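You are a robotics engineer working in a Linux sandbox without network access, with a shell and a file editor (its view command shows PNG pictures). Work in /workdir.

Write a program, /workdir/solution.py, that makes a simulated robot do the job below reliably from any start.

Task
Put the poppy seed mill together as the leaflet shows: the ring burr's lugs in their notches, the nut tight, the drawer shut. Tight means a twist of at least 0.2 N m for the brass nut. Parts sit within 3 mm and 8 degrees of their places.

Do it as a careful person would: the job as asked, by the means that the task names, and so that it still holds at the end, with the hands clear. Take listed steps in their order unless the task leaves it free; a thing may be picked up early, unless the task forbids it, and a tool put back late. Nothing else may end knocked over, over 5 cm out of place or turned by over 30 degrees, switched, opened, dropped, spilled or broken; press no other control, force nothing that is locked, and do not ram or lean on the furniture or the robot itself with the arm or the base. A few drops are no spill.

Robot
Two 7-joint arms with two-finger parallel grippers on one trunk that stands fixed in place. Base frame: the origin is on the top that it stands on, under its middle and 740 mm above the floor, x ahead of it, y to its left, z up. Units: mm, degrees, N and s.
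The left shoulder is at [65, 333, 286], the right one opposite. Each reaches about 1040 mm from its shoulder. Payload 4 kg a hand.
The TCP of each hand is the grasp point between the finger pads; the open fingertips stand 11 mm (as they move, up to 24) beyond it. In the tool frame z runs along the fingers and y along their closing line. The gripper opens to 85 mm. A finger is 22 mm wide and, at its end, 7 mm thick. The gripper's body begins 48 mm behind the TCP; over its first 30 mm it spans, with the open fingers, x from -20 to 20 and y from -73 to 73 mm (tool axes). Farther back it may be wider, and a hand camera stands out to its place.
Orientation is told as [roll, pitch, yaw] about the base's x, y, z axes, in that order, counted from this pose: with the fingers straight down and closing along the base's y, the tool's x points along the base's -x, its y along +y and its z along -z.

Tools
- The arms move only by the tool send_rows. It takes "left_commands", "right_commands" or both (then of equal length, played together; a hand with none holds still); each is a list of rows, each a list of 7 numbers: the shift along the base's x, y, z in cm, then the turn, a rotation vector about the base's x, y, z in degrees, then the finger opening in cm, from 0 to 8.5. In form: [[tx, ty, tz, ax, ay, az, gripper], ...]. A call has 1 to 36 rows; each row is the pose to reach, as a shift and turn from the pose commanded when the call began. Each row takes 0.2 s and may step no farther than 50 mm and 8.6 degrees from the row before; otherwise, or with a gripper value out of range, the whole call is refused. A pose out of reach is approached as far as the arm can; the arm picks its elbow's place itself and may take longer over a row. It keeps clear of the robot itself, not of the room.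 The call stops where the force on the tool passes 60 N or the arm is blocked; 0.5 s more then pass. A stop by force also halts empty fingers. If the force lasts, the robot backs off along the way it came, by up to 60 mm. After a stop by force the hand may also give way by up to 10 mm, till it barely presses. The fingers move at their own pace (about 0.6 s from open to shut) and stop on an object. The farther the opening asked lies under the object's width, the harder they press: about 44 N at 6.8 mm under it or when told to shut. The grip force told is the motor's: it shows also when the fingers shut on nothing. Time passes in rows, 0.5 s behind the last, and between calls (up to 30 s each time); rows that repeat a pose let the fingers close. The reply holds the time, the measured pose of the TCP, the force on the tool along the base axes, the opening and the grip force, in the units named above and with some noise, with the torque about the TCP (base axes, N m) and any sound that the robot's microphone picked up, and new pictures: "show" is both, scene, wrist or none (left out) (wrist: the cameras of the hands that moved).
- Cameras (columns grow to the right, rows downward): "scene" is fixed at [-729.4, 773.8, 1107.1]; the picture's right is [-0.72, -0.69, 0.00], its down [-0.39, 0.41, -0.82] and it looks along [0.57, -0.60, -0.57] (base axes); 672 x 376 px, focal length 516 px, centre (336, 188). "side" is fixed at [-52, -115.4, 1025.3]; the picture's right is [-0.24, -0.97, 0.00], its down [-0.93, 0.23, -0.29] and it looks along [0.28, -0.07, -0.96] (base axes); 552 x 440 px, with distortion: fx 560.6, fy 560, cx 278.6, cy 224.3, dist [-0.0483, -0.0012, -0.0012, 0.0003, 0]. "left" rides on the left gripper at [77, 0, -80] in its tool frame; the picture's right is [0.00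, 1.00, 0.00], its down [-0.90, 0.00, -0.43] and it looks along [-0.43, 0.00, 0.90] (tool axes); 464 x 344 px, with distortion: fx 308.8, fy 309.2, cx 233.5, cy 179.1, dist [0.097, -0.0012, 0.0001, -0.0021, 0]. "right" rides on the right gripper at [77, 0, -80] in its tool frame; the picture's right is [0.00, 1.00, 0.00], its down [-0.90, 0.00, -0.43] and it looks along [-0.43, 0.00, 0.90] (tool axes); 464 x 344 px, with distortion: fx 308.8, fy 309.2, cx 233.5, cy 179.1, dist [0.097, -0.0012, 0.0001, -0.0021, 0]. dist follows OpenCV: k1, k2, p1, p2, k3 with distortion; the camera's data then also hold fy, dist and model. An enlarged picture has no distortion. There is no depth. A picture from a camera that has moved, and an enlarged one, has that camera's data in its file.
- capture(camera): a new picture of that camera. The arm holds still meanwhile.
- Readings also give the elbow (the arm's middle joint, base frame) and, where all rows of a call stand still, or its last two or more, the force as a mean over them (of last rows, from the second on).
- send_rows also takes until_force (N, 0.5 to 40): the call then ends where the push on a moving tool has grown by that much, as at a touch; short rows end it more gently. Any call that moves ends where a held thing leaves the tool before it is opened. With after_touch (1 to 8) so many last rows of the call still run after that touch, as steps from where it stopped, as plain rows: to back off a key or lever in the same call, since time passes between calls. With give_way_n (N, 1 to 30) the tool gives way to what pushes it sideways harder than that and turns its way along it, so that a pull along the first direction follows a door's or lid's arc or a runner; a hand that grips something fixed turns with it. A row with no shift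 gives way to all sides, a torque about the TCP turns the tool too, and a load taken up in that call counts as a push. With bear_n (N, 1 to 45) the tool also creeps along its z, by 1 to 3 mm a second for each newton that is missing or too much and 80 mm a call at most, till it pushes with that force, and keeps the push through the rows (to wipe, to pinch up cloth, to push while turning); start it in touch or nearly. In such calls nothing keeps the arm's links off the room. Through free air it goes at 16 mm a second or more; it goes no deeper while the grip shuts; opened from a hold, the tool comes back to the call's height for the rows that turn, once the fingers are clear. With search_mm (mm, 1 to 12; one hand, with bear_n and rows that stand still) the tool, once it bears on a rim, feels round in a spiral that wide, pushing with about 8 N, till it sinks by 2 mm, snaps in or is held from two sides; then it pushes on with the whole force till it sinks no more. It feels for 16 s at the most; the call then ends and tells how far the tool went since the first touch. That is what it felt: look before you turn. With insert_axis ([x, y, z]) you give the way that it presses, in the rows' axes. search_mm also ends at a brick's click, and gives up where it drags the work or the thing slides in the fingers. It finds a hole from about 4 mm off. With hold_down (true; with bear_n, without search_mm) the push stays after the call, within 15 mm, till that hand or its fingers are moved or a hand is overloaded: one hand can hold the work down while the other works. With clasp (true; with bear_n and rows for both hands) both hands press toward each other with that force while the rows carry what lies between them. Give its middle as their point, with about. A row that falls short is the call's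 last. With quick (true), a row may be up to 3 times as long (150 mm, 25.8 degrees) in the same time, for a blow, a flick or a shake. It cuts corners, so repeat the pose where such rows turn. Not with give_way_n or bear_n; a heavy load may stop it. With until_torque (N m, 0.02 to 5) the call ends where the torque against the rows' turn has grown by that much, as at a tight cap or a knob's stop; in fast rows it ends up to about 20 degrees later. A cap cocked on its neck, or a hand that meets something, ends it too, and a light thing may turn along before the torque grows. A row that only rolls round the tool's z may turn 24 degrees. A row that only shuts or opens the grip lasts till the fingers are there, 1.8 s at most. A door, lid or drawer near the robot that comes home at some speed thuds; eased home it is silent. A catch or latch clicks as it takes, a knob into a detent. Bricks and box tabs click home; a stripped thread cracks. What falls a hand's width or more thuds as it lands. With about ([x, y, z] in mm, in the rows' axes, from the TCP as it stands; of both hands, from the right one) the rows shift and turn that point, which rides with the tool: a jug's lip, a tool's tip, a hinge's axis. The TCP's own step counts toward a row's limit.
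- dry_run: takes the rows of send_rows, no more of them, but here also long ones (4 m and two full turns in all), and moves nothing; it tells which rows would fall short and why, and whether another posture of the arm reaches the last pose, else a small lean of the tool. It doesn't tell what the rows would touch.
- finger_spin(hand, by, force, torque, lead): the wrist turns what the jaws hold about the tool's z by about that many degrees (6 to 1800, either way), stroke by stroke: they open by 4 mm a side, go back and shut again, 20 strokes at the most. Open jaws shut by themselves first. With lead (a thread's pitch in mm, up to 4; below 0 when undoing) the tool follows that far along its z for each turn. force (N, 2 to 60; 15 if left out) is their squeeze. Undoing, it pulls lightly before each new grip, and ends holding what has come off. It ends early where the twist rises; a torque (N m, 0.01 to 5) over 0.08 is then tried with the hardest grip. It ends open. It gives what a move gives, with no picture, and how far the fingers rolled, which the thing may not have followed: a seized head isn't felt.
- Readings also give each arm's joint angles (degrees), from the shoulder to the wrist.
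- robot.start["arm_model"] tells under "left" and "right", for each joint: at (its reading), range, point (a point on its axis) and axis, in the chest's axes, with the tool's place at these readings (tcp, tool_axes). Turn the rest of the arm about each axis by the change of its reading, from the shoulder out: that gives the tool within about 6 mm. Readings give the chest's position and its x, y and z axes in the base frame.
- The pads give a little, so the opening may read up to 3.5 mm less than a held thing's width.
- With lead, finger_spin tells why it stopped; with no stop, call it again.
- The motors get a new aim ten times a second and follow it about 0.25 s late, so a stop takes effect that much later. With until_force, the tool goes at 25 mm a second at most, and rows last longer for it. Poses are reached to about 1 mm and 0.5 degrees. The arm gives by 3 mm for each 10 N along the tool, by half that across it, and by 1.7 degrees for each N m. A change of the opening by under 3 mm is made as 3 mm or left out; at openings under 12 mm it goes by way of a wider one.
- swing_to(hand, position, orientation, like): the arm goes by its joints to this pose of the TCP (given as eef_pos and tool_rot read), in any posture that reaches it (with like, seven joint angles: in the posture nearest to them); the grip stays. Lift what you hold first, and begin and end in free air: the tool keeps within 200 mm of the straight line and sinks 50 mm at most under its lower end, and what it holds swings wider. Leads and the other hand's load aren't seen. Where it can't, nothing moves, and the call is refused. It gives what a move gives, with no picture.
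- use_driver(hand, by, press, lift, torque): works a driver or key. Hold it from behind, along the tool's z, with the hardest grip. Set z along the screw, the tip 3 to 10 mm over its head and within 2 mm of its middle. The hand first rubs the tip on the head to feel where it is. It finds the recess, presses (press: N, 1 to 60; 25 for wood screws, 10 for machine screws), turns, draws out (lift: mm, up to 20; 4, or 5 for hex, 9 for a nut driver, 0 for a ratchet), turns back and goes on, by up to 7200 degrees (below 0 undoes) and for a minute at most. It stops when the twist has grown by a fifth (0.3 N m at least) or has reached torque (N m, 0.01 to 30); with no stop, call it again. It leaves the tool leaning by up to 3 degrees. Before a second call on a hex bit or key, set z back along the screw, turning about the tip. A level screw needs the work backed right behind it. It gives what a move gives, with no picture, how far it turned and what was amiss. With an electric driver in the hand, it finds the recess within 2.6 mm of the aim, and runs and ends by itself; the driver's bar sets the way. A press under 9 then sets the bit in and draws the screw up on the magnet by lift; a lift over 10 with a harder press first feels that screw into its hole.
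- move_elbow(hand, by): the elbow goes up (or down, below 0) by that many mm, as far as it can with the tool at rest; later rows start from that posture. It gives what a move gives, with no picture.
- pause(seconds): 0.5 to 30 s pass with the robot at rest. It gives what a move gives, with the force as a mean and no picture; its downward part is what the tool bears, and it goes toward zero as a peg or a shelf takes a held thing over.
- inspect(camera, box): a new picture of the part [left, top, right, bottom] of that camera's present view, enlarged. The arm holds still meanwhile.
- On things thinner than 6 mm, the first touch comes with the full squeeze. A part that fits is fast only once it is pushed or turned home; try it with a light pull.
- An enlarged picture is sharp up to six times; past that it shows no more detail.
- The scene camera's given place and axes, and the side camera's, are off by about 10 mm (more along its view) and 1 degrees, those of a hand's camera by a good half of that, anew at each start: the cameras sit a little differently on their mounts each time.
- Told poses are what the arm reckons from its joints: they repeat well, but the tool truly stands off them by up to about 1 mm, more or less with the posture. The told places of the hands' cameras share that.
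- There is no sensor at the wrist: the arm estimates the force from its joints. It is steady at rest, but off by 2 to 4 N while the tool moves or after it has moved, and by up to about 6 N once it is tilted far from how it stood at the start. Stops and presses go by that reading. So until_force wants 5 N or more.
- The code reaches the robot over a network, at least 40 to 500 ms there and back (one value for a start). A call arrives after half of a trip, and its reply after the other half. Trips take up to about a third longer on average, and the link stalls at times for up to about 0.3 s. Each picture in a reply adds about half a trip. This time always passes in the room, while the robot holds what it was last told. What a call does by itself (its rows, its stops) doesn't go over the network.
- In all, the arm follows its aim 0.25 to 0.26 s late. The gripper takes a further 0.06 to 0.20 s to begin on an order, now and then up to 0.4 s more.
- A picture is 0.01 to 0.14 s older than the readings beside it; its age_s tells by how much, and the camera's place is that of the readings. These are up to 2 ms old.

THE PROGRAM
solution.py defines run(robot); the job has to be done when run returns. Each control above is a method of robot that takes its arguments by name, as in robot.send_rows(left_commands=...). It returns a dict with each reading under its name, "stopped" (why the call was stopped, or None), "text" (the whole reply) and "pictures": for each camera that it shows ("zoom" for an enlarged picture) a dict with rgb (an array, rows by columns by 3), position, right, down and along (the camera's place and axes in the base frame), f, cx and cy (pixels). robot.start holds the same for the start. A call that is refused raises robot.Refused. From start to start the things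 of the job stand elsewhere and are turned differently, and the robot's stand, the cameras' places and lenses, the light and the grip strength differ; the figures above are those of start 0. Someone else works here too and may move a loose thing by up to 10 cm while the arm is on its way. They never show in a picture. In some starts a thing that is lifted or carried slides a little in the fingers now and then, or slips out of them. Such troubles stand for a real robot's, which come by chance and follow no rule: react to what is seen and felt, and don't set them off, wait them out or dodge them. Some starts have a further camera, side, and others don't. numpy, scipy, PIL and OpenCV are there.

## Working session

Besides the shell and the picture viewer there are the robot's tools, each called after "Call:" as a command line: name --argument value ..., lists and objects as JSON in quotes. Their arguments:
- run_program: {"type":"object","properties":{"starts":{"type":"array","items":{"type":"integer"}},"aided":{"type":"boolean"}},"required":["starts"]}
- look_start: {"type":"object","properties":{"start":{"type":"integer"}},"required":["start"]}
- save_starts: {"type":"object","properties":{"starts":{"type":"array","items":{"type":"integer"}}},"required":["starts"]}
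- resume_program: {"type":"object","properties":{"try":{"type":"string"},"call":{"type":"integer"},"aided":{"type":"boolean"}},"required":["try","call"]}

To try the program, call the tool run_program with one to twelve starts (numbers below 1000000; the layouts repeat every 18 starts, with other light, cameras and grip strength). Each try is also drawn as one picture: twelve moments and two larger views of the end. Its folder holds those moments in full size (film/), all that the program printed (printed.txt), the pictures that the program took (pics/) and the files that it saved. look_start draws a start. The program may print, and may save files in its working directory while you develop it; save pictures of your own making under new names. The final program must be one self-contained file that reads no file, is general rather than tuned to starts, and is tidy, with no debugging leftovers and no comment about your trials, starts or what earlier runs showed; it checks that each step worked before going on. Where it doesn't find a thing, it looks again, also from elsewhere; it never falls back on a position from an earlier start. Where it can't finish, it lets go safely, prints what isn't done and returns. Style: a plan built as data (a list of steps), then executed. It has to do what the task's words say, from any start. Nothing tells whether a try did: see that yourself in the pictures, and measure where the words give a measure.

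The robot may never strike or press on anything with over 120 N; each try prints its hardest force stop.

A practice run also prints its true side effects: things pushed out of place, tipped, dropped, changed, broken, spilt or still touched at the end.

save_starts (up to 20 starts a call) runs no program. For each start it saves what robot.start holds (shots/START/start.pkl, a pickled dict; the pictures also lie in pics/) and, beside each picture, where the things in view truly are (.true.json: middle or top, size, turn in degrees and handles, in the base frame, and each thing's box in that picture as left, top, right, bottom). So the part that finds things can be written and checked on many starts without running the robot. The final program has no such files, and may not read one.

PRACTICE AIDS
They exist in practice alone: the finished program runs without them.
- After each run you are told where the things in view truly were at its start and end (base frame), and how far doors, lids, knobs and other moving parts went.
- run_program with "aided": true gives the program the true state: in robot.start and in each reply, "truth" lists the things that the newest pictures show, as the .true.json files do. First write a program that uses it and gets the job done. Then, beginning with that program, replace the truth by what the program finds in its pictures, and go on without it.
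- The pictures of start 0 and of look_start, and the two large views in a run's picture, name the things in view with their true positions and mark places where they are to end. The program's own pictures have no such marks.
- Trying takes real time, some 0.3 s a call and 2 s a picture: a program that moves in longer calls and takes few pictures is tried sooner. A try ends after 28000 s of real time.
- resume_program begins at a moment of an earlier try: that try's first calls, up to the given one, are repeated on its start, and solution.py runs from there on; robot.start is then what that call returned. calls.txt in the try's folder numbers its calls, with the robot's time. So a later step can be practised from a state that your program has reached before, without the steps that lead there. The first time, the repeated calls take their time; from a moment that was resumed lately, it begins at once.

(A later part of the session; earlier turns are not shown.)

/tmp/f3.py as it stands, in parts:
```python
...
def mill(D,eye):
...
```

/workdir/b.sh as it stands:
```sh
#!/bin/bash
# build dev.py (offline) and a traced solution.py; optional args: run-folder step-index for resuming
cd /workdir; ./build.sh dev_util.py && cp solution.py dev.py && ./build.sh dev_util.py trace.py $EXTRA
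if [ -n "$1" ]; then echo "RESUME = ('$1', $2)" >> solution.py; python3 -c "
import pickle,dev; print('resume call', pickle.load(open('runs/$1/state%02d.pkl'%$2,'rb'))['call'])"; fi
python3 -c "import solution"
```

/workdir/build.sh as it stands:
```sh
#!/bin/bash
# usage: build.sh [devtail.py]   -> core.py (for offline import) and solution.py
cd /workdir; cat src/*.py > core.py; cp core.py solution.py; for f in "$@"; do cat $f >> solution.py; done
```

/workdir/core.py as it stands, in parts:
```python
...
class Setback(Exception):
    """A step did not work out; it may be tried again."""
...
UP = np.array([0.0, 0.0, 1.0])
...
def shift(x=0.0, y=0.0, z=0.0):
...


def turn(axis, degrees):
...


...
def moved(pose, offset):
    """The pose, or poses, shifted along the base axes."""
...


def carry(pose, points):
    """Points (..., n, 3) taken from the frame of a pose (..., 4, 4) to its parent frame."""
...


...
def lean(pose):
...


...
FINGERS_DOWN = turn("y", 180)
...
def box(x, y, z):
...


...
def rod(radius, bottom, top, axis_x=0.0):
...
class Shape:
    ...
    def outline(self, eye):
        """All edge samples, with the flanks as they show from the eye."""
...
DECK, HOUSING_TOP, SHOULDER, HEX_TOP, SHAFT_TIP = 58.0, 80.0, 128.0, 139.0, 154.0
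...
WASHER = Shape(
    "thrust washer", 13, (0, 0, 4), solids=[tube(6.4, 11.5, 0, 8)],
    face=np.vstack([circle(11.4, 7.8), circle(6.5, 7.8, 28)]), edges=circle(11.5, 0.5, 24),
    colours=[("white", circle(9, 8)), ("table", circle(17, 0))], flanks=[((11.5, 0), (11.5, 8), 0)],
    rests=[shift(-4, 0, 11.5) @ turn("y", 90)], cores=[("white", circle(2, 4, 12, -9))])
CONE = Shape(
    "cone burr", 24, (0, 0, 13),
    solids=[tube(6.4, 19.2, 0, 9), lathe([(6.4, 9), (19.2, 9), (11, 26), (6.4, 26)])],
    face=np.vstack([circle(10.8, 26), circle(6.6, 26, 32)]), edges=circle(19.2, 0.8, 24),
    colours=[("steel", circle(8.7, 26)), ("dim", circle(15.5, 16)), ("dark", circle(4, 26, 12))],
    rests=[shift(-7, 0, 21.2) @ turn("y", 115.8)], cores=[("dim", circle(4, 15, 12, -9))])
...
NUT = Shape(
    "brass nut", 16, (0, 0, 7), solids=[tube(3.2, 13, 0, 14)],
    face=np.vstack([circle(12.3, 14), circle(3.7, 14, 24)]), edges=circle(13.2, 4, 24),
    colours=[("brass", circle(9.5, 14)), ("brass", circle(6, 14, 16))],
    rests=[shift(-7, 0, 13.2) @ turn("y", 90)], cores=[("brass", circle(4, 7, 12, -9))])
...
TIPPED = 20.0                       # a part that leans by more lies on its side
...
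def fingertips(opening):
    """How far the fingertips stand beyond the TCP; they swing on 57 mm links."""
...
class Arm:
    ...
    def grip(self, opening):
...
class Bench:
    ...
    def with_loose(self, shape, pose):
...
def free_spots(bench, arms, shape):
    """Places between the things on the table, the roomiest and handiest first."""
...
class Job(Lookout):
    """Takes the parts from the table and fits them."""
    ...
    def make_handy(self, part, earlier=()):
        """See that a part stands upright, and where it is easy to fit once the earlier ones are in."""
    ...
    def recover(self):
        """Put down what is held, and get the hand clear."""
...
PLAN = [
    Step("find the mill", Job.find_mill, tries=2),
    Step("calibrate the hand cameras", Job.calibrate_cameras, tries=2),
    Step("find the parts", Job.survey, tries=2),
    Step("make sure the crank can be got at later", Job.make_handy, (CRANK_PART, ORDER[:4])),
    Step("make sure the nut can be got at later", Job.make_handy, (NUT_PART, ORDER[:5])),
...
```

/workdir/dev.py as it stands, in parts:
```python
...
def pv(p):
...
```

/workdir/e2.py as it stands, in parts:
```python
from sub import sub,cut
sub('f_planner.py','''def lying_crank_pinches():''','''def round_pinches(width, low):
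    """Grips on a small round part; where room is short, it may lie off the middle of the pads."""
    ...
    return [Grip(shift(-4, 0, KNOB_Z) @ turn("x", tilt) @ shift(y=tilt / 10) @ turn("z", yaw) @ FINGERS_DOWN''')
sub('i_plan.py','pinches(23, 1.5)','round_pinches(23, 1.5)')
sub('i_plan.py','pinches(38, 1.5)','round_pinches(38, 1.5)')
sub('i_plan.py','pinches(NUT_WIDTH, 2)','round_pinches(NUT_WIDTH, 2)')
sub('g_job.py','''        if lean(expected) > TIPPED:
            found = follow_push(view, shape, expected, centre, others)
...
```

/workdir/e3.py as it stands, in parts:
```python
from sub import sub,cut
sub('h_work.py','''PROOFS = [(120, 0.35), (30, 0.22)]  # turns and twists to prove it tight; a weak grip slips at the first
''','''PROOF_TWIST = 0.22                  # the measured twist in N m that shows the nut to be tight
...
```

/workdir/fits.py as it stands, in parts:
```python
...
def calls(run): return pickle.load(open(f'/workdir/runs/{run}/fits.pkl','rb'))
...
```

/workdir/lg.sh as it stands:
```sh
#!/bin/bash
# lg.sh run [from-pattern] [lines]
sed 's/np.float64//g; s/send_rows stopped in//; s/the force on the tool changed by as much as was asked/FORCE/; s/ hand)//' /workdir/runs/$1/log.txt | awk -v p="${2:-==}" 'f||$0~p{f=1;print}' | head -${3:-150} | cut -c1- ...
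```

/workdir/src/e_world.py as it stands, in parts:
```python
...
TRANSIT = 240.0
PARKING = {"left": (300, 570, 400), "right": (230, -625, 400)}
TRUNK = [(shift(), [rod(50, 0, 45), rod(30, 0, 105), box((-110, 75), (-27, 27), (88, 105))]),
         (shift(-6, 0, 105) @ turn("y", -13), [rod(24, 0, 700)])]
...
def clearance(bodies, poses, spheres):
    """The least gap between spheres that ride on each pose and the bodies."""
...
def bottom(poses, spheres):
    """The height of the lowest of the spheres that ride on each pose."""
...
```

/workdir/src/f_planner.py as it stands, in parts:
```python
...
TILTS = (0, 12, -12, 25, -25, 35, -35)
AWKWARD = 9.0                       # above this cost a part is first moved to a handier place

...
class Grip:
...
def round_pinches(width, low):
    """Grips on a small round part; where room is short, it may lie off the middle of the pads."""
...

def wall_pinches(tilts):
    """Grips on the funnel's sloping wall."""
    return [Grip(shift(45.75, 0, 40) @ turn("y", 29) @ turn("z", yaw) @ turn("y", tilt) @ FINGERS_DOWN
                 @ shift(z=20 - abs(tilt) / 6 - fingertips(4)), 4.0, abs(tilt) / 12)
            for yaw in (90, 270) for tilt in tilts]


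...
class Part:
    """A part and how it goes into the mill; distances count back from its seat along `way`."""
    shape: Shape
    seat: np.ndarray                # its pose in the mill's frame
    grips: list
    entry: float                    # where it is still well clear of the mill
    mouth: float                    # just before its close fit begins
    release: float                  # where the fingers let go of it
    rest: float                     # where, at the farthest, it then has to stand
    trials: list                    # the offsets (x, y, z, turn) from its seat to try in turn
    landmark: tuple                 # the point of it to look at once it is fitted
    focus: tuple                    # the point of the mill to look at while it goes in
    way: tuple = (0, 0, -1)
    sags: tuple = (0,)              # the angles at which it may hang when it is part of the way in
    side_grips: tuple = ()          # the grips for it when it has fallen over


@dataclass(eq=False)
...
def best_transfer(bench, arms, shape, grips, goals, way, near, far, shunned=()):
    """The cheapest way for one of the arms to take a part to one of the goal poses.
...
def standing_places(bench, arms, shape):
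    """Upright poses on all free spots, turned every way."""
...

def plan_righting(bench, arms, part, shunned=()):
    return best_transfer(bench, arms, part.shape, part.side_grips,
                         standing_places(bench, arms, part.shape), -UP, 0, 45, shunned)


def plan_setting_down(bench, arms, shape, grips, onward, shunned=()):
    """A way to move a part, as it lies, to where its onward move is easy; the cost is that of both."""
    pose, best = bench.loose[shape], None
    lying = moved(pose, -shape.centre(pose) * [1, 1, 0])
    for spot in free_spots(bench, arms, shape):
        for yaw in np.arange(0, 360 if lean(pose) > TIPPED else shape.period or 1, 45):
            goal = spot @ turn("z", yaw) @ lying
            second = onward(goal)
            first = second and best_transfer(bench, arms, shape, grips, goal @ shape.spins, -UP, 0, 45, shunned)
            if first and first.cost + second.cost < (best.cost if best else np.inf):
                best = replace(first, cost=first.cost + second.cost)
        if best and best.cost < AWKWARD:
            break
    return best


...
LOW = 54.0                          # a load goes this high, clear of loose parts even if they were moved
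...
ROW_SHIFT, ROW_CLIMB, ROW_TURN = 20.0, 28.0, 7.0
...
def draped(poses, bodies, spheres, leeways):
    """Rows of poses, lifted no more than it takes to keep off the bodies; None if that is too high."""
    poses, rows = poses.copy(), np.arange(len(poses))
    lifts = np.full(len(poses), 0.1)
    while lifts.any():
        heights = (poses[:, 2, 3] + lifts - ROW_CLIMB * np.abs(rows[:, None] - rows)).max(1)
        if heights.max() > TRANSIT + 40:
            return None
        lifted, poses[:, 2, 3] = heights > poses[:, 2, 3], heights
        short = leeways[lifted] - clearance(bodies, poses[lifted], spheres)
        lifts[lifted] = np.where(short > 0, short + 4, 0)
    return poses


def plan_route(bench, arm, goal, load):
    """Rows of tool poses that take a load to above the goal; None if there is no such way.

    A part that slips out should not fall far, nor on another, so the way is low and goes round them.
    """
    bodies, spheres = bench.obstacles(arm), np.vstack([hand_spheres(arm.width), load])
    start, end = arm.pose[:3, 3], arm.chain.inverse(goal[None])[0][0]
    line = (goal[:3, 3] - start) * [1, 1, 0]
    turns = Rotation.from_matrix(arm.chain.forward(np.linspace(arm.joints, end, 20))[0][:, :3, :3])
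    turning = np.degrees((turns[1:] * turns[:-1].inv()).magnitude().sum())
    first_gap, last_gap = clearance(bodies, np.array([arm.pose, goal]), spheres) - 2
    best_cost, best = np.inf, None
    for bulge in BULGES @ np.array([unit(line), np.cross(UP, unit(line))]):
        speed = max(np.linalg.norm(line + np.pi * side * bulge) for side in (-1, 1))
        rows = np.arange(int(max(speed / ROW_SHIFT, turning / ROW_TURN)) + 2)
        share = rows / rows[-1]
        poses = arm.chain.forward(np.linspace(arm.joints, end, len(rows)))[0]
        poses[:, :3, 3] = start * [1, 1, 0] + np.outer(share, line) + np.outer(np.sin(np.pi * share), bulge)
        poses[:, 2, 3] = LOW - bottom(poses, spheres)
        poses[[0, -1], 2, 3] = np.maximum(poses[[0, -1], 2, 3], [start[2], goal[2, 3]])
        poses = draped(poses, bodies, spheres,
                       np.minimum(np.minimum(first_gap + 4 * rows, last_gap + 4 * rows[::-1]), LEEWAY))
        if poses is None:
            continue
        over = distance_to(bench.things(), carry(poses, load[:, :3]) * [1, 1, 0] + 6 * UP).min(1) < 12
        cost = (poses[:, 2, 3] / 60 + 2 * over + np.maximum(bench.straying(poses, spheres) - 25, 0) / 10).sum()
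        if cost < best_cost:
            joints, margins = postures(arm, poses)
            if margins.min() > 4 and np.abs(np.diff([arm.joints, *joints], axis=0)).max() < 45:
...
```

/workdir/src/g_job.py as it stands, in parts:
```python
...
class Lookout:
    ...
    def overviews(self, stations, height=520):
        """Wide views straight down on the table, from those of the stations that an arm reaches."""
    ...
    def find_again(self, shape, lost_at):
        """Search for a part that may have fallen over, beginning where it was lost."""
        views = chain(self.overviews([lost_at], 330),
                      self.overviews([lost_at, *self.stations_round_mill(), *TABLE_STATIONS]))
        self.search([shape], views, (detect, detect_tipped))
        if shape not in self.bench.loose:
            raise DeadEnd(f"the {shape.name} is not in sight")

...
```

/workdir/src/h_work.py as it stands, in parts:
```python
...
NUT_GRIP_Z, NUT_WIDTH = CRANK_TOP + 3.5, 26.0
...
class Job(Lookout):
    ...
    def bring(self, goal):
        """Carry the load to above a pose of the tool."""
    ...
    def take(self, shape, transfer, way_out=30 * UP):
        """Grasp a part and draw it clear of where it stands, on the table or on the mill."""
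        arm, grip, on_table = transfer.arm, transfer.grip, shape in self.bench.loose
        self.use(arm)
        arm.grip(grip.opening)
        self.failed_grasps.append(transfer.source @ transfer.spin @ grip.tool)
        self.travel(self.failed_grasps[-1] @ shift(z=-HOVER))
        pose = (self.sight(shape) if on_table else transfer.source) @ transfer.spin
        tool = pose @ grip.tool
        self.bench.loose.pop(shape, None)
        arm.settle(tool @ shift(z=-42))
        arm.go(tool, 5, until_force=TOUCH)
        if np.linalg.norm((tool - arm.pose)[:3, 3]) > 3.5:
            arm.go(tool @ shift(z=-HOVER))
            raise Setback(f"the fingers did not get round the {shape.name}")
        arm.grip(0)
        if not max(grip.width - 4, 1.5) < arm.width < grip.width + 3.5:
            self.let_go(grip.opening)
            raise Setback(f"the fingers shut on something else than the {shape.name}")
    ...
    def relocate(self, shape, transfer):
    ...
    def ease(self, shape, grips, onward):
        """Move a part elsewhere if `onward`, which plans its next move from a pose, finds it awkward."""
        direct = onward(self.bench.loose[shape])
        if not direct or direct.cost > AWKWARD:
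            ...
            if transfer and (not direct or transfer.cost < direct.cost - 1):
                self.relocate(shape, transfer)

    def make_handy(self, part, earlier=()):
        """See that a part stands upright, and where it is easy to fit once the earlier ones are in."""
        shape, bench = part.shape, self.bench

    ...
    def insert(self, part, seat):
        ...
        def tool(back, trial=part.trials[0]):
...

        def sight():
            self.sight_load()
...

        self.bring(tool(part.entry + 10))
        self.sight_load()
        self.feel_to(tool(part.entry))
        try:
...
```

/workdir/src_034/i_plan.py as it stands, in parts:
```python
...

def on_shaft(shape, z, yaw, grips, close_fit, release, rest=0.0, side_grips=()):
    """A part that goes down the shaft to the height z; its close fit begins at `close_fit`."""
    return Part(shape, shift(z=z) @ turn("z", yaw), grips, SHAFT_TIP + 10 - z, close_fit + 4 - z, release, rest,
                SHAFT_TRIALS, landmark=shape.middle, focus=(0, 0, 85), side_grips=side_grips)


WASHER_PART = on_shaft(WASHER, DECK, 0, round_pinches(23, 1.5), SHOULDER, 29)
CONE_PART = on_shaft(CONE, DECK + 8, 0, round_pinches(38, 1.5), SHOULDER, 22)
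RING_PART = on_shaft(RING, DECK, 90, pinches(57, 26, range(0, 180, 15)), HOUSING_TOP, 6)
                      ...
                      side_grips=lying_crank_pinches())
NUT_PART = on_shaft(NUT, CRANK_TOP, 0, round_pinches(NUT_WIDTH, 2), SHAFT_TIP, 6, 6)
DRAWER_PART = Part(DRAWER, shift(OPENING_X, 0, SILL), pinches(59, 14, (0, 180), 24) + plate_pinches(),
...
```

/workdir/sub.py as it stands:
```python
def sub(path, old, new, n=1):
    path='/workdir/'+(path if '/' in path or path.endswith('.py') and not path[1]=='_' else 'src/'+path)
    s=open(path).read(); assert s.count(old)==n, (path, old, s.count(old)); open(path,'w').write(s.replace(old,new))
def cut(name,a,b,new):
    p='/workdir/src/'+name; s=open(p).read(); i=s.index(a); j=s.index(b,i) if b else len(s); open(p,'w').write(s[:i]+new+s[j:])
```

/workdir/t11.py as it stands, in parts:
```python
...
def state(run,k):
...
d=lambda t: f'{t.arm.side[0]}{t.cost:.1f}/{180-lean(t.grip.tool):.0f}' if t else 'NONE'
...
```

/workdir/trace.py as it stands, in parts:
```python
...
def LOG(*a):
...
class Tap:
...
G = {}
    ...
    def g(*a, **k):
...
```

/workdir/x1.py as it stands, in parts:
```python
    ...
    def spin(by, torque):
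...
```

```bash
cd /workdir && for r in 030_start362 031_start380 030_start364 031_start382 031_start377 034_start395; do echo $r; ./lg.sh $r 'put the drawer in' 14 | grep -v 'detect.*None' | cut -c1-140 | head -9; done; ls shots/17/pics
```

```text
030_start362
== #340 t747 put the drawer in its opening cpu 83
take #340 t747 seed drawer left cost 1.6 lean 12
  detect 062_l seed drawer ([162.6, -37.9, 0.0, 153.3], 0.95)
  detect 063_l seed drawer ([162.5, -37.7, 0.0, 153.3], 0.95)
  push 064_l seed drawer [0.3, 0.3, -0.0] 0.94
  slide 065_l seed drawer [-0.3, 0.0, 0.0, 0.0, -0.0, 0.0] 0.93 w 58.0
  taken #355 t775 w 58.0 41.2 in hand [0.3, 0.4, -0.4, -0.2, 0.0, -0.1]
  slide 066_l seed drawer [0.5, -1.0, -0.0, 0.0, -0.0, 0.0] 0.9 w 58.0
  feel #360 t794 left [-0.3, 0.7, 0.1] part [-151.8, -0.8, 9.4, -0.1, 0.1, 0.1] F [1.6, -0.3, 1.5]
031_start380
== #365 t917 put the drawer in its opening cpu 92
take #365 t917 seed drawer left cost 1.6 lean 12
  detect 068_l seed drawer ([164.2, -39.0, -0.1, 153.2], 0.94)
  detect 069_l seed drawer ([164.2, -39.0, -0.1, 153.3], 0.93)
  push 070_l seed drawer [-0.0, 1.1, -0.2] 0.91
  slide 071_l seed drawer [0.3, 0.8, 0.0, -0.0, 0.0, 0.1] 0.85 w 58.0
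  taken #379 t949 w 58.0 43.4 in hand [-0.4, 1.2, -0.2, 0.3, 0.4, -0.3]
  slide 072_l seed drawer [0.0, -0.5, 0.0, 0.0, 0.0, -0.1] 0.84 w 58.0
  feel #384 t971 left [-0.0, -0.5, 0.6] part [-152.0, 0.6, 8.9, 0.2, 0.0, 0.1] F [-1.3, 0.4, 0.7]
030_start364
== #336 t808 put the drawer in its opening cpu 67
take #336 t808 seed drawer left cost 2.5 lean 12
  detect 063_l seed drawer ([113.5, 19.6, -0.0, 69.9], 0.96)
  detect 064_l seed drawer ([113.5, 19.7, -0.0, 70.0], 0.96)
  push 065_l seed drawer [-0.3, 0.0, 0.2] 0.91
  slide 066_l seed drawer [-0.1, 0.0, -0.0, -0.1, -0.0, -0.0] 0.92 w 8.0
  taken #349 t833 w 8.0 43.4 in hand [0.6, 0.5, -0.1, 0.3, 0.1, -0.2]
  slide 067_l seed drawer [-0.9, 0.8, -0.0, 0.1, 0.0, -0.3] 0.86 w 8.0
  feel #354 t849 left [-0.0, -0.4, 0.2] part [-152.2, 0.3, 9.3, -0.1, 0.2, -0.1] F [2.6, -0.5, -0.9]
031_start382
== #375 t867 put the drawer in its opening cpu 93
take #375 t867 seed drawer left cost 2.4 lean 12
  detect 070_l seed drawer ([112.7, 17.7, -0.0, 69.6], 0.94)
  detect 071_l seed drawer ([112.6, 17.8, -0.0, 69.6], 0.94)
  push 072_l seed drawer [-0.4, 0.2, 0.2] 0.9
  slide 073_l seed drawer [-0.1, 0.2, 0.0, -0.1, -0.0, -0.1] 0.89 w 8.0
  taken #388 t890 w 8.0 26.9 in hand [-0.4, 0.7, 0.0, -0.3, -0.2, 0.2]
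  slide 074_l seed drawer [0.8, 0.3, 5.9, -0.4, 3.0, 0.3] 0.78 w 8.0
!! #392 t897 put the drawer in its opening: the seed drawer has slid in the fingers
031_start377
== #472 t1045 put the drawer in its opening cpu 135
take #472 t1045 seed drawer left cost 3.3 lean 12
  detect 091_l seed drawer ([118.7, 43.8, -0.0, -106.0], 0.92)
  detect 092_l seed drawer ([118.8, 43.8, -0.0, -106.1], 0.93)
  push 093_l seed drawer [0.5, -0.1, 0.1] 0.74
  slide 094_l seed drawer [0.0, -0.1, -0.0, 0.0, -0.0, 0.0] 0.76 w 7.9
  taken #484 t1076 w 7.9 33.0 in hand [0.6, -0.3, -0.1, -0.1, -0.2, 0.0]
  slide 095_l seed drawer [-0.5, 1.0, 0.0, -0.1, 0.0, 0.1] 0.91 w 7.9
  feel #489 t1095 left [0.6, -0.1, 0.0] part [-152.8, 0.2, 9.4, 0.1, 0.3, 0.1] F [-0.5, -0.2, 0.6]
034_start395
== #362 t837 put the drawer in its opening cpu 113
take #362 t837 seed drawer left cost 3.3 lean 12
  detect 064_l seed drawer ([117.2, 50.8, 0.0, -110.4], 0.67)
  detect 065_l seed drawer ([117.1, 50.7, 0.0, -110.3], 0.68)
  push 065_l seed drawer [-5.1, 1.6, -4.0] 0.62
  push 066_l seed drawer [-1.1, -0.6, 0.1] 0.93
  slide 067_l seed drawer [-0.5, -0.0, -0.0, 0.2, -0.0, 0.2] 0.71 w 8.2
  taken #375 t868 w 8.2 31.5 in hand [-0.3, -0.5, -0.0, -0.1, -0.3, 0.2]
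  slide 068_l seed drawer [-1.1, -1.0, 0.0, 0.0, -0.0, 0.3] 0.92 w 8.2
000_left.json
000_left.png
000_left.true.json
000_right.json
000_right.png
000_right.true.json
000_scene.json
000_scene.png
000_scene.true.json
000_side.json
000_side.png
000_side.true.json
```

```bash
cd /workdir && python3 - <<'E'
from fits import *
import glob
run='034_start395'; C=calls(run)
print([(c['view'],c['fn']) for c in C if c['shape']=='seed drawer'][-12:])
E
```

```text
[('021_l', 'detect'), ('037_l', 'detect'), ('047_l', 'detect'), ('064_l', 'detect'), ('065_l', 'detect'), ('065_l', 'follow_push'), ('066_l', 'follow_push'), ('067_l', 'follow_slide'), ('068_l', 'follow_slide'), ('069_l', 'follow_slide'), ('071_l', 'find_along'), ('072_l', 'find_along')]
```

```bash
cd /workdir && python3 - <<'E'
from sub import sub,cut
sub('e_world.py','''[rod(50, 0, 45), rod(30, 0, 105), box((-110, 75), (-27, 27), (88, 105))]''','''[rod(50, 0, 45), rod(30, 0, 105), box((-110, 75), (-27, 27), (0, 105))]''')
sub('f_planner.py','''        poses[:, 2, 3] = LOW - bottom(poses, spheres)
        poses[[0, -1], 2, 3] = np.maximum(poses[[0, -1], 2, 3], [start[2], goal[2, 3]])
''','''        poses[:, 2, 3] = np.minimum(LOW - bottom(poses, spheres), start[2] + ROW_CLIMB / 2 * rows)
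        poses[[0, -1], 2, 3] = start[2], goal[2, 3]
''')
sub('f_planner.py','''    lifts = np.full(len(poses), 0.1)
    while lifts.any():
        heights = (poses[:, 2, 3] + lifts - ROW_CLIMB * np.abs(rows[:, None] - rows)).max(1)
        if heights.max() > TRANSIT + 40:
            return None
        lifted, poses[:, 2, 3] = heights > poses[:, 2, 3], heights
        short = leeways[lifted] - clearance(bodies, poses[lifted], spheres)
        lifts[lifted] = np.where(short > 0, short + 4, 0)
    return poses
''','''    lifts, checked = np.zeros(len(poses)), np.zeros(len(poses))
    while poses[:, 2, 3].max() < TRANSIT + 40:
        poses[:, 2, 3] = (poses[:, 2, 3] + lifts - ROW_CLIMB * np.abs(rows[:, None] - rows)).max(1)
        new, checked = poses[:, 2, 3] > checked, poses[:, 2, 3].copy()
        short = leeways[new] - clearance(bodies, poses[new], spheres)
        lifts[new] = np.where(short > 0, short + 4, 0)
        if not lifts.any():
            return poses
    return None
''')
sub('f_planner.py','''take a load to above the goal; None''','''take a load to the goal or above it; None''')
sub('h_work.py','''        self.bring(tool(part.entry + 10))
''','''        self.bring(moved(tool(part.entry + 10), max(LOW - tool(part.entry)[2, 3], 0) * UP))
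''')
E
grep -n "def bring" -A8 src/h_work.py
```

```text
50:    def bring(self, goal):
51-        """Carry the load to above a pose of the tool."""
52-        route = plan_route(self.bench, self.arm, goal, self.load.spheres)
53-        if route is None:
54-            self.travel(raised(goal), self.load.spheres)
55-        else:
56-            self.arm.follow(route)
57-
58-    def take(self, shape, transfer, way_out=30 * UP):
```

```bash
cd /workdir && python3 - <<'E'
from sub import sub,cut
sub('h_work.py','''        self.bring(moved(tool(part.entry + 10), max(LOW - tool(part.entry)[2, 3], 0) * UP))
''','''        self.bring(tool(part.entry + 10))
''')
sub('h_work.py','"""Carry the load to above a pose of the tool."""','"""Carry the load to a pose of the tool, or above it."""')
E
./b.sh; (python3 t18.py 0 1 2 3 4 5 6 7 8 > o1.txt &  python3 t18.py 9 10 11 12 13 14 15 16 17 > o2.txt; wait); cat o1.txt o2.txt
```

```text
0 was n10 hi5 z44-180 ov0 g16 | con n8 hi6 z36-180 ov0 g16 | rin n8 hi6 z39-179 ov0 g14 | fun n12 hi7 z44-179 ov0 g14 | cra n11 hi7 z44-179 ov0 g15 | nut n8 hi7 z62-179 ov0 g15 | dra n14 hi3 z32-115 ov0 g16 0.5s
1 was n17 hi6 z44-180 ov0 g17 | con n11 hi6 z45-180 ov0 g18 | rin n18 hi6 z44-175 ov0 g14 | fun n10 hi6 z45-177 ov0 g16 | cra n13 hi7 z44-179 ov0 g15 | nut n14 hi12 z41-183 ov0 g4 | dra n10 hi0 z44-58 ov0 g19 0.7s
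2 was n11 hi6 z44-180 ov0 g18 | con n8 hi6 z35-180 ov0 g19 | rin n13 hi6 z44-178 ov0 g18 | fun n8 hi6 z45-176 ov0 g18 | cra n21 hi7 z44-179 ov0 g14 | nut n9 hi7 z34-178 ov0 g14 | dra n22 hi0 z43-58 ov0 g-1 0.4s
3 was n16 hi7 z44-180 ov0 g17 | con n13 hi6 z45-180 ov0 g18 | rin n8 hi6 z44-178 ov0 g15 | fun n8 hi6 z45-177 ov0 g16 | cra n12 hi8 z44-180 ov0 g18 | nut n11 hi7 z48-180 ov0 g13 | dra n10 hi0 z44-58 ov0 g19 0.4s
4 was n11 hi5 z44-180 ov0 g16 | con n7 hi6 z54-180 ov0 g16 | rin n8 hi6 z46-179 ov0 g16 | fun n8 hi6 z33-177 ov0 g15 | cra n19 hi7 z44-179 ov0 g14 | nut n12 hi7 z48-179 ov0 g16 | dra n11 hi0 z44-58 ov0 g2 0.5s
5 was n7 hi5 z34-174 ov0 g-2 | con n13 hi6 z45-180 ov0 g17 | rin n15 hi6 z44-178 ov0 g16 | fun n13 hi9 z45-179 ov0 g15 | cra n9 hi7 z50-179 ov0 g18 | nut - | dra n11 hi0 z45-58 ov0 g22 0.3s
6 was n13 hi6 z44-180 ov4 g16 | con n8 hi6 z34-180 ov0 g15 | rin n16 hi6 z44-177 ov3 g16 | fun n10 hi8 z44-179 ov4 g14 | cra n12 hi8 z44-179 ov1 g15 | nut - | dra n8 hi0 z45-58 ov0 g23 0.3s
7 was n12 hi6 z44-180 ov0 g17 | con n8 hi6 z32-180 ov0 g19 | rin n9 hi6 z44-176 ov0 g16 | fun n9 hi6 z45-176 ov0 g18 | cra n11 hi7 z44-179 ov0 g15 | nut n15 hi7 z48-180 ov0 g15 | dra n33 hi0 z44-58 ov0 g19 0.2s
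8 was n8 hi5 z44-180 ov0 g16 | con n8 hi6 z45-180 ov0 g17 | rin n15 hi6 z44-177 ov0 g16 | fun n9 hi7 z44-180 ov0 g17 | cra n10 hi8 z35-179 ov0 g17 | nut n12 hi7 z54-180 ov0 g16 | dra n24 hi0 z43-58 ov0 g19 0.3s
9 was n18 hi6 z44-180 ov0 g17 | con n16 hi7 z45-180 ov0 g15 | rin n8 hi6 z44-179 ov0 g17 | fun n10 hi7 z45-177 ov0 g15 | cra n20 hi7 z44-179 ov0 g17 | nut n15 hi7 z48-179 ov0 g16 | dra n30 hi0 z43-58 ov0 g16 0.5s
10 was n17 hi6 z44-180 ov3 g16 | con n11 hi6 z45-180 ov0 g19 | rin n8 hi6 z45-177 ov0 g14 | fun n20 hi6 z45-179 ov7 g14 | cra n29 hi17 z54-179 ov0 g13 | nut n15 hi7 z48-179 ov0 g16 | dra n12 hi0 z44-58 ov0 g21 0.8s
11 was n18 hi5 z44-180 ov3 g16 | con n7 hi6 z58-180 ov0 g17 | rin n13 hi6 z44-179 ov0 g15 | fun n11 hi7 z44-179 ov0 g17 | cra n20 hi7 z44-178 ov0 g16 | nut n9 hi8 z54-180 ov0 g17 | dra - 0.4s
12 was n7 hi5 z37-177 ov0 g1 | con n9 hi6 z45-180 ov0 g18 | rin n16 hi7 z44-177 ov0 g18 | fun n8 hi6 z37-177 ov0 g15 | cra n18 hi7 z44-178 ov0 g18 | nut n9 hi7 z34-180 ov0 g14 | dra n12 hi0 z44-58 ov0 g22 0.6s
13 was n8 hi6 z35-180 ov0 g17 | con n13 hi6 z45-180 ov0 g18 | rin n9 hi7 z44-178 ov0 g16 | fun n11 hi6 z45-179 ov0 g14 | cra n15 hi7 z44-179 ov5 g17 | nut n9 hi8 z62-178 ov0 g14 | dra n15 hi0 z45-58 ov0 g15 0.3s
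14 was n11 hi6 z44-180 ov0 g17 | con n8 hi6 z45-180 ov0 g16 | rin n14 hi7 z44-179 ov1 g15 | fun n13 hi7 z45-180 ov0 g14 | cra n39 hi12 z44-180 ov0 g11 | nut n9 hi7 z51-180 ov0 g17 | dra n12 hi0 z43-58 ov0 g21 0.7s
15 was n8 hi6 z32-180 ov0 g18 | con n14 hi6 z45-180 ov0 g17 | rin n9 hi6 z44-178 ov0 g17 | fun n13 hi8 z44-180 ov0 g17 | cra n22 hi7 z44-179 ov0 g16 | nut n10 hi9 z57-180 ov0 g16 | dra n10 hi0 z45-58 ov0 g22 0.3s
16 was n7 hi5 z40-180 ov0 g6 | con n12 hi6 z45-180 ov0 g17 | rin n15 hi6 z44-177 ov0 g18 | fun n8 hi6 z45-177 ov0 g16 | cra n15 hi8 z44-178 ov0 g14 | nut n11 hi9 z44-193 ov0 g17 | dra n15 hi0 z44-58 ov0 g21 0.3s
17 was n7 hi6 z55-180 ov1 g17 | con n11 hi6 z45-180 ov7 g18 | rin n8 hi6 z41-178 ov0 g18 | fun n8 hi6 z44-179 ov0 g15 | cra n16 hi8 z44-179 ov0 g16 | nut n13 hi7 z48-180 ov0 g15 | dra n16 hi0 z44-58 ov0 g3 0.6s
```

```bash
cd /workdir && python3 - <<'E'
from sub import sub,cut
sub('f_planner.py','''def wall_pinches(tilts):''','''def wheel_pinches(shape, width, z, thickness=None):
    """Grips on a round part that lies on its side: across its rim at z, and on its flat faces."""
    half_way = (lean(shape.rests[0]) + RIGHTED) / 2
    on_rim = [Grip(shift(z=z) @ turn("y", slant - half_way) @ turn("z", yaw) @ FINGERS_DOWN
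                   @ shift(z=4 - fingertips(width)), width, (slant / 15) ** 2)
              for yaw in (0, 180) for slant in (0, 10, -10, -20)]
    on_faces = [Grip(shift(z=z) @ turn("y", -90) @ turn("z", yaw) @ FINGERS_DOWN
                     @ shift(z=-2 - fingertips(thickness)), thickness, 2.0) for yaw in (90, 270) if thickness]
    return on_rim + on_faces


def wall_pinches(tilts):''')
sub('f_planner.py','''AWKWARD = 9.0 ''','''RIGHTED = 48.0                      # a round part that is let go at this lean falls on its underside
AWKWARD = 9.0 ''')
sub('f_planner.py','''    side_grips: tuple = ()          # the grips for it when it has fallen over
''','''    side_grips: tuple = ()          # the grips for it when it has fallen over
    rim: float = 0.0                # the radius on which it is then stood, leaning; 0 to stand it upright
''')
cut('f_planner.py','def plan_righting','def plan_setting_down','''def plan_righting(bench, arms, part, shunned=()):
    leaning = shift(z=part.rim * np.sin(np.radians(RIGHTED))) @ turn("y", RIGHTED if part.rim else 0)
    return best_transfer(bench, arms, part.shape, part.side_grips,
                         standing_places(bench, arms, part.shape) @ leaning, -UP, 0, 45, shunned)


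''')
sub('i_plan.py','''def on_shaft(shape, z, yaw, grips, close_fit, release, rest=0.0, side_grips=()):''','''def on_shaft(shape, z, yaw, grips, close_fit, release, rest=0.0, **when_fallen):''')
sub('i_plan.py','''focus=(0, 0, 85), side_grips=side_grips)''','''focus=(0, 0, 85), **when_fallen)''')
sub('i_plan.py','''round_pinches(23, 1.5), SHOULDER, 29)''','''round_pinches(23, 1.5), SHOULDER, 29,
                       side_grips=wheel_pinches(WASHER, 23, 4, 8), rim=11.5)''')
sub('i_plan.py','''round_pinches(38, 1.5), SHOULDER, 22)''','''round_pinches(38, 1.5), SHOULDER, 22,
                     side_grips=wheel_pinches(CONE, 38, 4.5), rim=19.2)''')
sub('i_plan.py','''SHAFT_TIP, 6, 6)''','''SHAFT_TIP, 6, 6,
                    side_grips=wheel_pinches(NUT, NUT_WIDTH, 7, 14), rim=13)''')
sub('h_work.py','''            self.relocate(shape, transfer)
        self.ease(shape, part.grips, fitting)''','''            self.relocate(shape, transfer)
            self.find_again(shape, transfer.goal[:2, 3])
            if lean(bench.loose[shape]) > TIPPED:
                raise Setback(f"the {shape.name} has not stood up")
        self.ease(shape, part.grips, fitting)''')
sub('g_job.py','''        views = chain(self.overviews([lost_at], 330),''','''        self.bench.loose.pop(shape, None)
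        views = chain(self.overviews([lost_at], 330),''')
E
./b.sh; cat > t20.py <<'E'
from t11 import *
import time
for run,k,part,poses in (('034_start385',5,WASHER_PART,[(277.4,-171.2,y) for y in (0,90)]),('034_start393',5,WASHER_PART,[(488.7,14.3,y) for y in (90,270,0)]),('034_start385',5,NUT_PART,[(277.4,-171.2,y) for y in (0,200)]),('034_start385',5,CONE_PART,[(277.4,-151.2,y) for y in (0,200)])):
    b,arms=state(run,k); sh=part.shape
    for x,y,yaw in poses:
        pose=shift(x,y)@turn('z',yaw)@sh.rests[0]; t0=time.time()
        def righting(p): return plan_righting(b.with_loose(sh,p),arms,part)
        t=righting(pose); txt=d(t)+(f' w{t.grip.width} pick lean {180-lean(t.source@t.spin@t.grip.tool):.0f} drop lean {180-lean(t.goal@t.grip.tool):.0f}' if t else '')
        if not t or t.cost>AWKWARD: txt+=' stage '+d(plan_setting_down(b.with_loose(sh,pose),arms,sh,part.side_grips,righting))
        print(run,sh.name,yaw,txt,round(time.time()-t0),'lowest',carry(pose,sh.outline((0,1e4,0))[:,:3])[:,2].min().round(1))
print(pv(b.mill@b.easel))
E
python3 t20.py; python3 -c "
from t11 import *
b,a=state('034_start393',5); print(pv(b.mill@b.easel))"
```

```text
034_start385 thrust washer 0 r0.8/79 w23 pick lean 19 drop lean 31 1 lowest 0.0
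034_start385 thrust washer 90 r0.5/69 w23 pick lean 21 drop lean 21 1 lowest 0.0
034_start393 thrust washer 90 r5.3/90 w8 pick lean 30 drop lean 42 1 lowest 0.0
034_start393 thrust washer 270 r4.8/90 w8 pick lean 30 drop lean 42 1 lowest 0.0
034_start393 thrust washer 0 r7.4/89 w23 pick lean 1 drop lean 41 2 lowest 0.0
034_start385 brass nut 0 r0.5/69 w26.0 pick lean 26 drop lean 21 1 lowest 0.1
034_start385 brass nut 200 l0.7/69 w26.0 pick lean 26 drop lean 21 1 lowest 0.1
034_start385 cone burr 0 r1.2/92 w38 pick lean 28 drop lean 44 1 lowest 0.2
034_start385 cone burr 200 l0.5/82 w38 pick lean 37 drop lean 34 1 lowest 0.2
[524.43, -144.09, 0.0, 0.0, 0.0, -2.4]
[507.92, -144.53, 0.0, 0.0, 0.0, 0.6]
```

```bash
cd /workdir && sed -n 60,68p runs/034_start385/calls.txt | cut -c1-200; echo; sed -n 65,72p runs/034_start393/calls.txt | cut -c1-200; cat > x3.py <<'E'


# ---- practice only: the washer is lost
_fit = Job.fit
def _fit_once(job, part):
    if not G.get('lost'):
        G['lost'] = 1; del job.bench.loose[WASHER]; job.mishap_at = job.arm.pose[:2, 3]; job.recover()
    _fit(job, part)
PLAN[5].action = _fit_once
del PLAN[7:]
E
EXTRA=x3.py ./b.sh 034_start385 5
```

```text
60 197.8 s inspect
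61 200.3 s send_rows
62 201.8 s swing_to
63 202.8 s send_rows
64 204.4 s send_rows
65 206.5 s swing_to
66 207.6 s send_rows
67 207.8 s inspect
68 210.4 s send_rows

65 213.3 s inspect
66 215.9 s send_rows
67 217.6 s swing_to
68 218.5 s send_rows
69 220.4 s send_rows
70 233.9 s swing_to
71 235.0 s send_rows
72 235.2 s inspect
resume call 47
```

Call:
resume_program --try "034_start385" --call 62

```text
start 385: the program ran to its end; ended at 400 s after 110 calls; force stops 0; side effects: none; picture: runs/035_start385/film.png
truly, at the start (base frame, mm): thrust washer middle [223.0, -205.0, 4.0], turned -66.0 degrees; cone burr middle [311.0, -215.0, 13.0], turned -96.0 degrees; ring burr middle [401.0, -306.0, 17.0], turned -49.0 degrees; brass funnel middle [392.0, 66.0, 20.0], turned -69.0 degrees; crank middle [227.0, -286.0, 21.0], turned -109.0 degrees; seed drawer middle [207.0, -33.0, 19.0], turned 138.0 degrees; brass nut middle [142.0, -211.0, 7.0], turned -143.0 degrees; leaflet middle [625.0, -125.0, 133.0], turned -91.0 degrees; sugar snowman middle [410.0, 175.0, 24.0], turned -90.0 degrees; gingerbread tree middle [460.0, 265.0, 50.0], turned -90.0 degrees; gingerbread tree middle [502.0, 265.0, 50.0], turned -90.0 degrees; gingerbread man middle [418.0, 265.0, 44.0], turned -90.0 degrees
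truly, at the end (base frame, mm): thrust washer middle [420.0, -145.0, 62.0], turned 88.0 degrees; cone burr middle [420.0, -145.0, 79.0], turned -83.0 degrees; ring burr middle [401.0, -306.0, 17.0], turned -49.0 degrees; brass funnel middle [392.0, 66.0, 20.0], turned -69.0 degrees; crank middle [227.0, -286.0, 21.0], turned -109.0 degrees; seed drawer middle [207.0, -33.0, 19.0], turned 138.0 degrees; brass nut middle [142.0, -211.0, 7.0], turned -143.0 degrees; gingerbread wall middle [414.0, 705.0, 40.0], turned -90.0 degrees; gingerbread roof middle [265.0, 672.0, 10.0], turned -90.0 degrees; iced cake board middle [370.0, 465.0, 11.0], turned -90.0 degrees; biscuit rack middle [435.0, 705.0, 10.0], turned -90.0 degrees
solution.py:1947: UserWarning: Gimbal lock detected. Setting third angle to zero since it is not possible to uniquely determine all angles.
  if after: after(r, b, *a, **k)
#154 t387 The mill is put together.
```

```bash
cd /workdir && ./lg.sh 035_start385 '==' 90; cat > /dev/null; EXTRA=x3.py ./b.sh 034_start393 5
```

```text
== #48 t203 put the thrust washer on the shaft cpu 1
  mill 000_l [0.0, 0.0, -0.0, 0.0, 0.0, 0.0]
  along 000_l thrust washer [0.7, 0.1, 61.7, -0.1, -0.2, 0.0] 0.0
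  detect 001_l thrust washer None
  tipped 001_l thrust washer ([273.4, -171.0, 11.5, 0.6, 90.0, 0.0], 0.87)
take #60 t216 thrust washer left cost 0.6 lean 69
  detect 002_l seed drawer None
  detect 002_l ring burr None
  detect 002_l crank ([240.1, -249.4, 0.0, -108.4], 0.93)
  detect 002_l cone burr None
  detect 002_l brass nut None
  push 003_l thrust washer [-0.0, -0.1, -0.0] 0.83
  push 004_l thrust washer [-0.0, -0.2, 0.0] 0.9
  slide 005_l thrust washer [-0.2, 0.1, -0.0, -0.0, 0.0, 0.0] 0.91 w 21.3
  taken #74 t252 w 21.3 43.0 in hand [0.4, 0.0, -0.3, -0.2, -0.1, -0.1]
    #76  row 10 (left: FORCE
  feel #76 t258 left [0.1, -0.4, -4.1] part [-140.5, 29.9, 8.6, -0.1, 48.0, -30.2] F [0.7, -1.1, 1.7]
set down #78 t261 1
  detect 006_l thrust washer ([279.7, -114.1, 0.0, 0.0], 0.98)
  tipped 006_l thrust washer None
take #86 t278 thrust washer left cost 0.0 lean 0
  detect 007_l seed drawer ([256.8, -39.6, 0.0, -143.6], 0.29)
  detect 007_l brass funnel None
  detect 007_l ring burr None
  detect 007_l crank None
  detect 007_l cone burr ([311.9, -214.8, 0.0, 0.0], 0.69)
  detect 007_l brass nut None
  detect 007_l thrust washer ([280.1, -114.6, -0.0, 0.0], 0.94)
  detect 008_l thrust washer ([280.0, -114.5, 0.0, 0.0], 0.96)
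  push 009_l thrust washer [0.2, -1.1, 0.0] 0.78
  slide 010_l thrust washer [0.6, 0.1, 0.0, 0.0, -0.0, 0.0] 0.76 w 22.8
  taken #100 t307 w 22.8 44.2 in hand [-0.2, -0.4, 0.9, -0.0, -0.2, 0.2]
  slide 011_l thrust washer [0.2, -0.1, 0.0, 0.0, -0.0, 0.0] 0.58 w 22.8
  feel #103 t311 left [0.7, 0.5, -0.2] part [-0.8, -0.5, 164.2, 0.1, -0.1, 150.1] F [-0.1, -2.1, 1.2]
  feel #107 t316 left [0.4, 0.0, -0.2] part [-0.5, -0.0, 132.2, 0.1, -0.1, 150.1] F [-0.7, -2.1, 1.9]
  slide 012_l thrust washer [0.1, 0.2, 0.0, 0.0, -0.0, 0.0] 0.65 w 22.8
  mill 013_l [-0.1, -0.3, 0.0, 0.0, 0.0, 0.1]
  feel #113 t323 left [0.0, -0.2, 0.4] part [-0.2, -0.2, 86.6, 0.3, -0.1, 150.3] F [0.9, -1.2, 1.8]
  mill 014_l [-0.1, 0.2, -0.1, 0.0, 0.0, 0.0]
  along 014_l thrust washer [-0.1, 0.4, 58.4, -1.0, -0.1, 0.0] 0.82
== #120 t336 put the cone burr on the shaft cpu 24
take #120 t336 cone burr left cost 0.0 lean 0
  detect 015_l seed drawer None
  detect 015_l ring burr None
  detect 015_l crank ([239.7, -249.1, -0.0, -110.0], 0.84)
  detect 015_l cone burr ([311.6, -214.2, -0.0, 0.0], 0.8)
  detect 015_l brass nut None
  detect 016_l cone burr ([311.5, -214.2, -0.0, 0.0], 0.82)
  push 017_l cone burr [0.3, 0.2, 0.0] 0.82
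  slide 018_l cone burr [0.2, -0.4, 0.0, -0.0, 0.0, 0.0] 0.83 w 38.4
  taken #134 t361 w 38.4 43.2 in hand [0.5, -0.2, -0.1, 0.2, 0.0, -0.1]
  slide 019_l cone burr [0.1, -0.4, 0.0, 0.0, -0.0, 0.0] 0.87 w 38.4
  feel #137 t366 left [-0.1, -0.0, -0.1] part [0.2, 0.2, 164.1, -0.0, 0.5, -135.0] F [0.2, -1.4, -0.4]
  feel #141 t371 left [-0.1, -0.0, 0.3] part [0.2, -0.0, 131.7, 0.2, 0.0, -135.0] F [-0.1, -1.6, 0.6]
  slide 020_l cone burr [0.3, 0.0, 0.0, 0.0, 0.0, -0.0] 0.86 w 38.4
  mill 021_l [0.3, -0.2, -0.0, 0.0, 0.0, -0.0]
  feel #147 t378 left [-0.2, -0.1, 0.1] part [0.3, -0.0, 87.9, -0.3, -0.2, -135.0] F [0.0, -1.3, -0.4]
  mill 022_l [-0.0, -0.0, -0.1, 0.0, 0.0, -0.0]
  along 022_l cone burr [0.3, -0.2, 65.7, -0.2, -0.3, -0.0] 0.79
!! #154 t387 The mill is put together.
end #157 t400 cpu 32
resume call 52
```

Call:
resume_program --try "034_start393" --call 67

```text
start 393: the program ran to its end; ended at 430 s after 110 calls; force stops 0; side effects: none; picture: runs/036_start393/film.png
truly, at the start (base frame, mm): thrust washer middle [461.0, -27.0, 4.0], turned 102.0 degrees; cone burr middle [232.0, -347.0, 13.0], turned 164.0 degrees; ring burr middle [451.0, -310.0, 17.0], turned 118.0 degrees; brass funnel middle [342.0, 77.0, 20.0], turned -76.0 degrees; crank middle [240.0, -253.0, 21.0], turned 26.0 degrees; seed drawer middle [179.0, -70.0, 19.0], turned -153.0 degrees; brass nut middle [371.0, -262.0, 7.0], turned -131.0 degrees; leaflet middle [610.0, -180.0, 133.0], turned -88.0 degrees; sugar snowman middle [410.0, 175.0, 24.0], turned -90.0 degrees
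truly, at the end (base frame, mm): thrust washer middle [420.0, -145.0, 62.0], turned 106.0 degrees; cone burr middle [420.0, -145.0, 79.0], turned -164.0 degrees; ring burr middle [451.0, -310.0, 17.0], turned 118.0 degrees; brass funnel middle [342.0, 77.0, 20.0], turned -76.0 degrees; crank middle [240.0, -253.0, 21.0], turned 26.0 degrees; seed drawer middle [179.0, -70.0, 19.0], turned -153.0 degrees; brass nut middle [371.0, -262.0, 7.0], turned -131.0 degrees; biscuit rack middle [435.0, 705.0, 10.0], turned -90.0 degrees
solution.py:1947: UserWarning: Gimbal lock detected. Setting third angle to zero since it is not possible to uniquely determine all angles.
  if after: after(r, b, *a, **k)
#159 t416 The mill is put together.
```

```bash
cd /workdir && ./lg.sh 036_start393 '==' 22
cat > x4.py <<'E'


# ---- practice only: lay a round part on its side, forget it, stand it up again
def _topple(job, part):
    b, sh = job.bench, part.shape
    goals = np.array([s @ turn("z", y) @ shift(z=part.rim) @ turn("y", 76) for s in free_spots(b, job.ready_arms, sh)[:2] for y in range(0, 360, 30)])
    grips = [Grip(shift(z=5) @ turn("y", -t) @ turn("z", yaw) @ FINGERS_DOWN @ shift(z=-5 - fingertips(part.grips[0].width)) , part.grips[0].width, 0) for t in (35, 28) for yaw in (0, 180)]
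    grips = [replace(g, tool=shift(5) @ g.tool) for g in grips] + part.grips
    t = best_transfer(b, job.ready_arms, sh, grips, goals, -UP, 0, 45)
    job.relocate(sh, t); LOG('laid at', pv(t.goal))
    job.mishap_at = job.arm.pose[:2, 3]; del b.loose[sh]
    job.recover()
def _try(job, part):
    if not G.get(part):
        G[part] = 1; _topple(job, part)
    job.make_handy(part)
PLAN[5].action = PLAN[6].action = _try
PLAN[5].arguments = (NUT_PART,)
del PLAN[7:]
E
EXTRA=x4.py ./b.sh 034_start385 5
```

```text
== #53 t219 put the thrust washer on the shaft cpu 1
  mill 000_l [0.2, 0.1, 0.3, 0.0, 0.0, 0.0]
  along 000_l thrust washer [-0.2, 0.4, 56.8, 0.0, -0.8, 0.0] 0.0
  detect 001_l thrust washer None
  tipped 001_l thrust washer ([489.8, 18.4, 11.5, 102.4, 90.0, 0.0], 0.76)
take #65 t244 thrust washer left cost 5.4 lean 90
  detect 002_l brass funnel None
  push 003_l thrust washer [-0.0, -1.5, -0.0] 0.85
  push 004_l thrust washer [-0.2, -0.3, -0.0] 0.57
  slide 005_l thrust washer [-0.3, 0.5, 0.0, -0.0, 0.0, 0.0] 0.75 w 8.1
  taken #79 t276 w 8.1 36.2 in hand [-0.3, -0.4, 0.0, 1.8, -1.1, 0.1]
    #81  row 10 (left: FORCE
  feel #81 t285 left [-0.2, -0.3, -5.5] part [-124.8, 0.1, 10.0, -0.2, 48.2, -0.2] F [1.8, 2.8, 2.7]
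set down #83 t287 1
  detect 006_l thrust washer ([296.9, -141.8, 0.0, 0.0], 0.99)
  tipped 006_l thrust washer None
take #91 t297 thrust washer left cost 0.0 lean 0
  detect 007_l seed drawer ([189.9, -33.0, -0.0, -68.8], 0.21)
  detect 007_l brass funnel None
  detect 007_l ring burr None
  detect 007_l cone burr None
  detect 007_l brass nut None
resume call 47
```

Call:
resume_program --try "034_start385" --call 47

```text
start 385: the program ran to its end; ended at 1679 s after 692 calls; force stops 0; side effects: none; picture: runs/037_start385/film.png
truly, at the start (base frame, mm): thrust washer middle [223.0, -205.0, 4.0], turned -66.0 degrees; cone burr middle [311.0, -215.0, 13.0], turned -96.0 degrees; ring burr middle [401.0, -306.0, 17.0], turned -49.0 degrees; brass funnel middle [392.0, 66.0, 20.0], turned -69.0 degrees; crank middle [227.0, -286.0, 21.0], turned -109.0 degrees; seed drawer middle [207.0, -33.0, 19.0], turned 138.0 degrees; brass nut middle [142.0, -211.0, 7.0], turned -143.0 degrees; leaflet middle [625.0, -125.0, 133.0], turned -91.0 degrees; sugar snowman middle [410.0, 175.0, 24.0], turned -90.0 degrees; gingerbread tree middle [460.0, 265.0, 50.0], turned -90.0 degrees; gingerbread tree middle [502.0, 265.0, 50.0], turned -90.0 degrees; gingerbread man middle [418.0, 265.0, 44.0], turned -90.0 degrees
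truly, at the end (base frame, mm): thrust washer middle [223.0, -205.0, 4.0], turned -66.0 degrees; cone burr middle [311.0, -215.0, 13.0], turned -96.0 degrees; ring burr middle [401.0, -306.0, 17.0], turned -49.0 degrees; brass funnel middle [392.0, 66.0, 20.0], turned -69.0 degrees; crank middle [227.0, -286.0, 21.0], turned -109.0 degrees; seed drawer middle [207.0, -33.0, 19.0], turned 138.0 degrees; brass nut middle [270.0, -118.0, 14.0], turned 91.0 degrees; gingerbread wall middle [414.0, 705.0, 40.0], turned -90.0 degrees; gingerbread roof middle [265.0, 672.0, 10.0], turned -90.0 degrees; iced cake board middle [370.0, 465.0, 11.0], turned -90.0 degrees; biscuit rack middle [435.0, 705.0, 10.0], turned -90.0 degrees
solution.py:1947: UserWarning: Gimbal lock detected. Setting third angle to zero since it is not possible to uniquely determine all angles.
  if after: after(r, b, *a, **k)
#114 t286 put the thrust washer on the shaft: the brass nut is gone from its place
#196 t468 put the thrust washer on the shaft: the brass nut is gone from its place
#285 t662 put the thrust washer on the shaft: the fingers did not get round the brass nut
#371 t847 put the thrust washer on the shaft: the brass nut is gone from its place
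#385 t875 put the thrust washer on the shaft: the brass nut is gone from its place
#472 t1058 put the thrust washer on the shaft: the fingers did not get round the brass nut
#496 t1115 put the thrust washer on the shaft: the brass nut is gone from its place
#585 t1305 put the thrust washer on the shaft: the fingers did not get round the brass nut
#604 t1344 put the thrust washer on the shaft: the brass nut is gone from its place
#628 t1405 put the thrust washer on the shaft: the brass nut is gone from its place
#735 t1640 put the thrust washer on the shaft: there is no room to stand the brass nut up
#737 t1673 Not done: put the thrust washer on the shaft; put the cone burr on the shaft.
```

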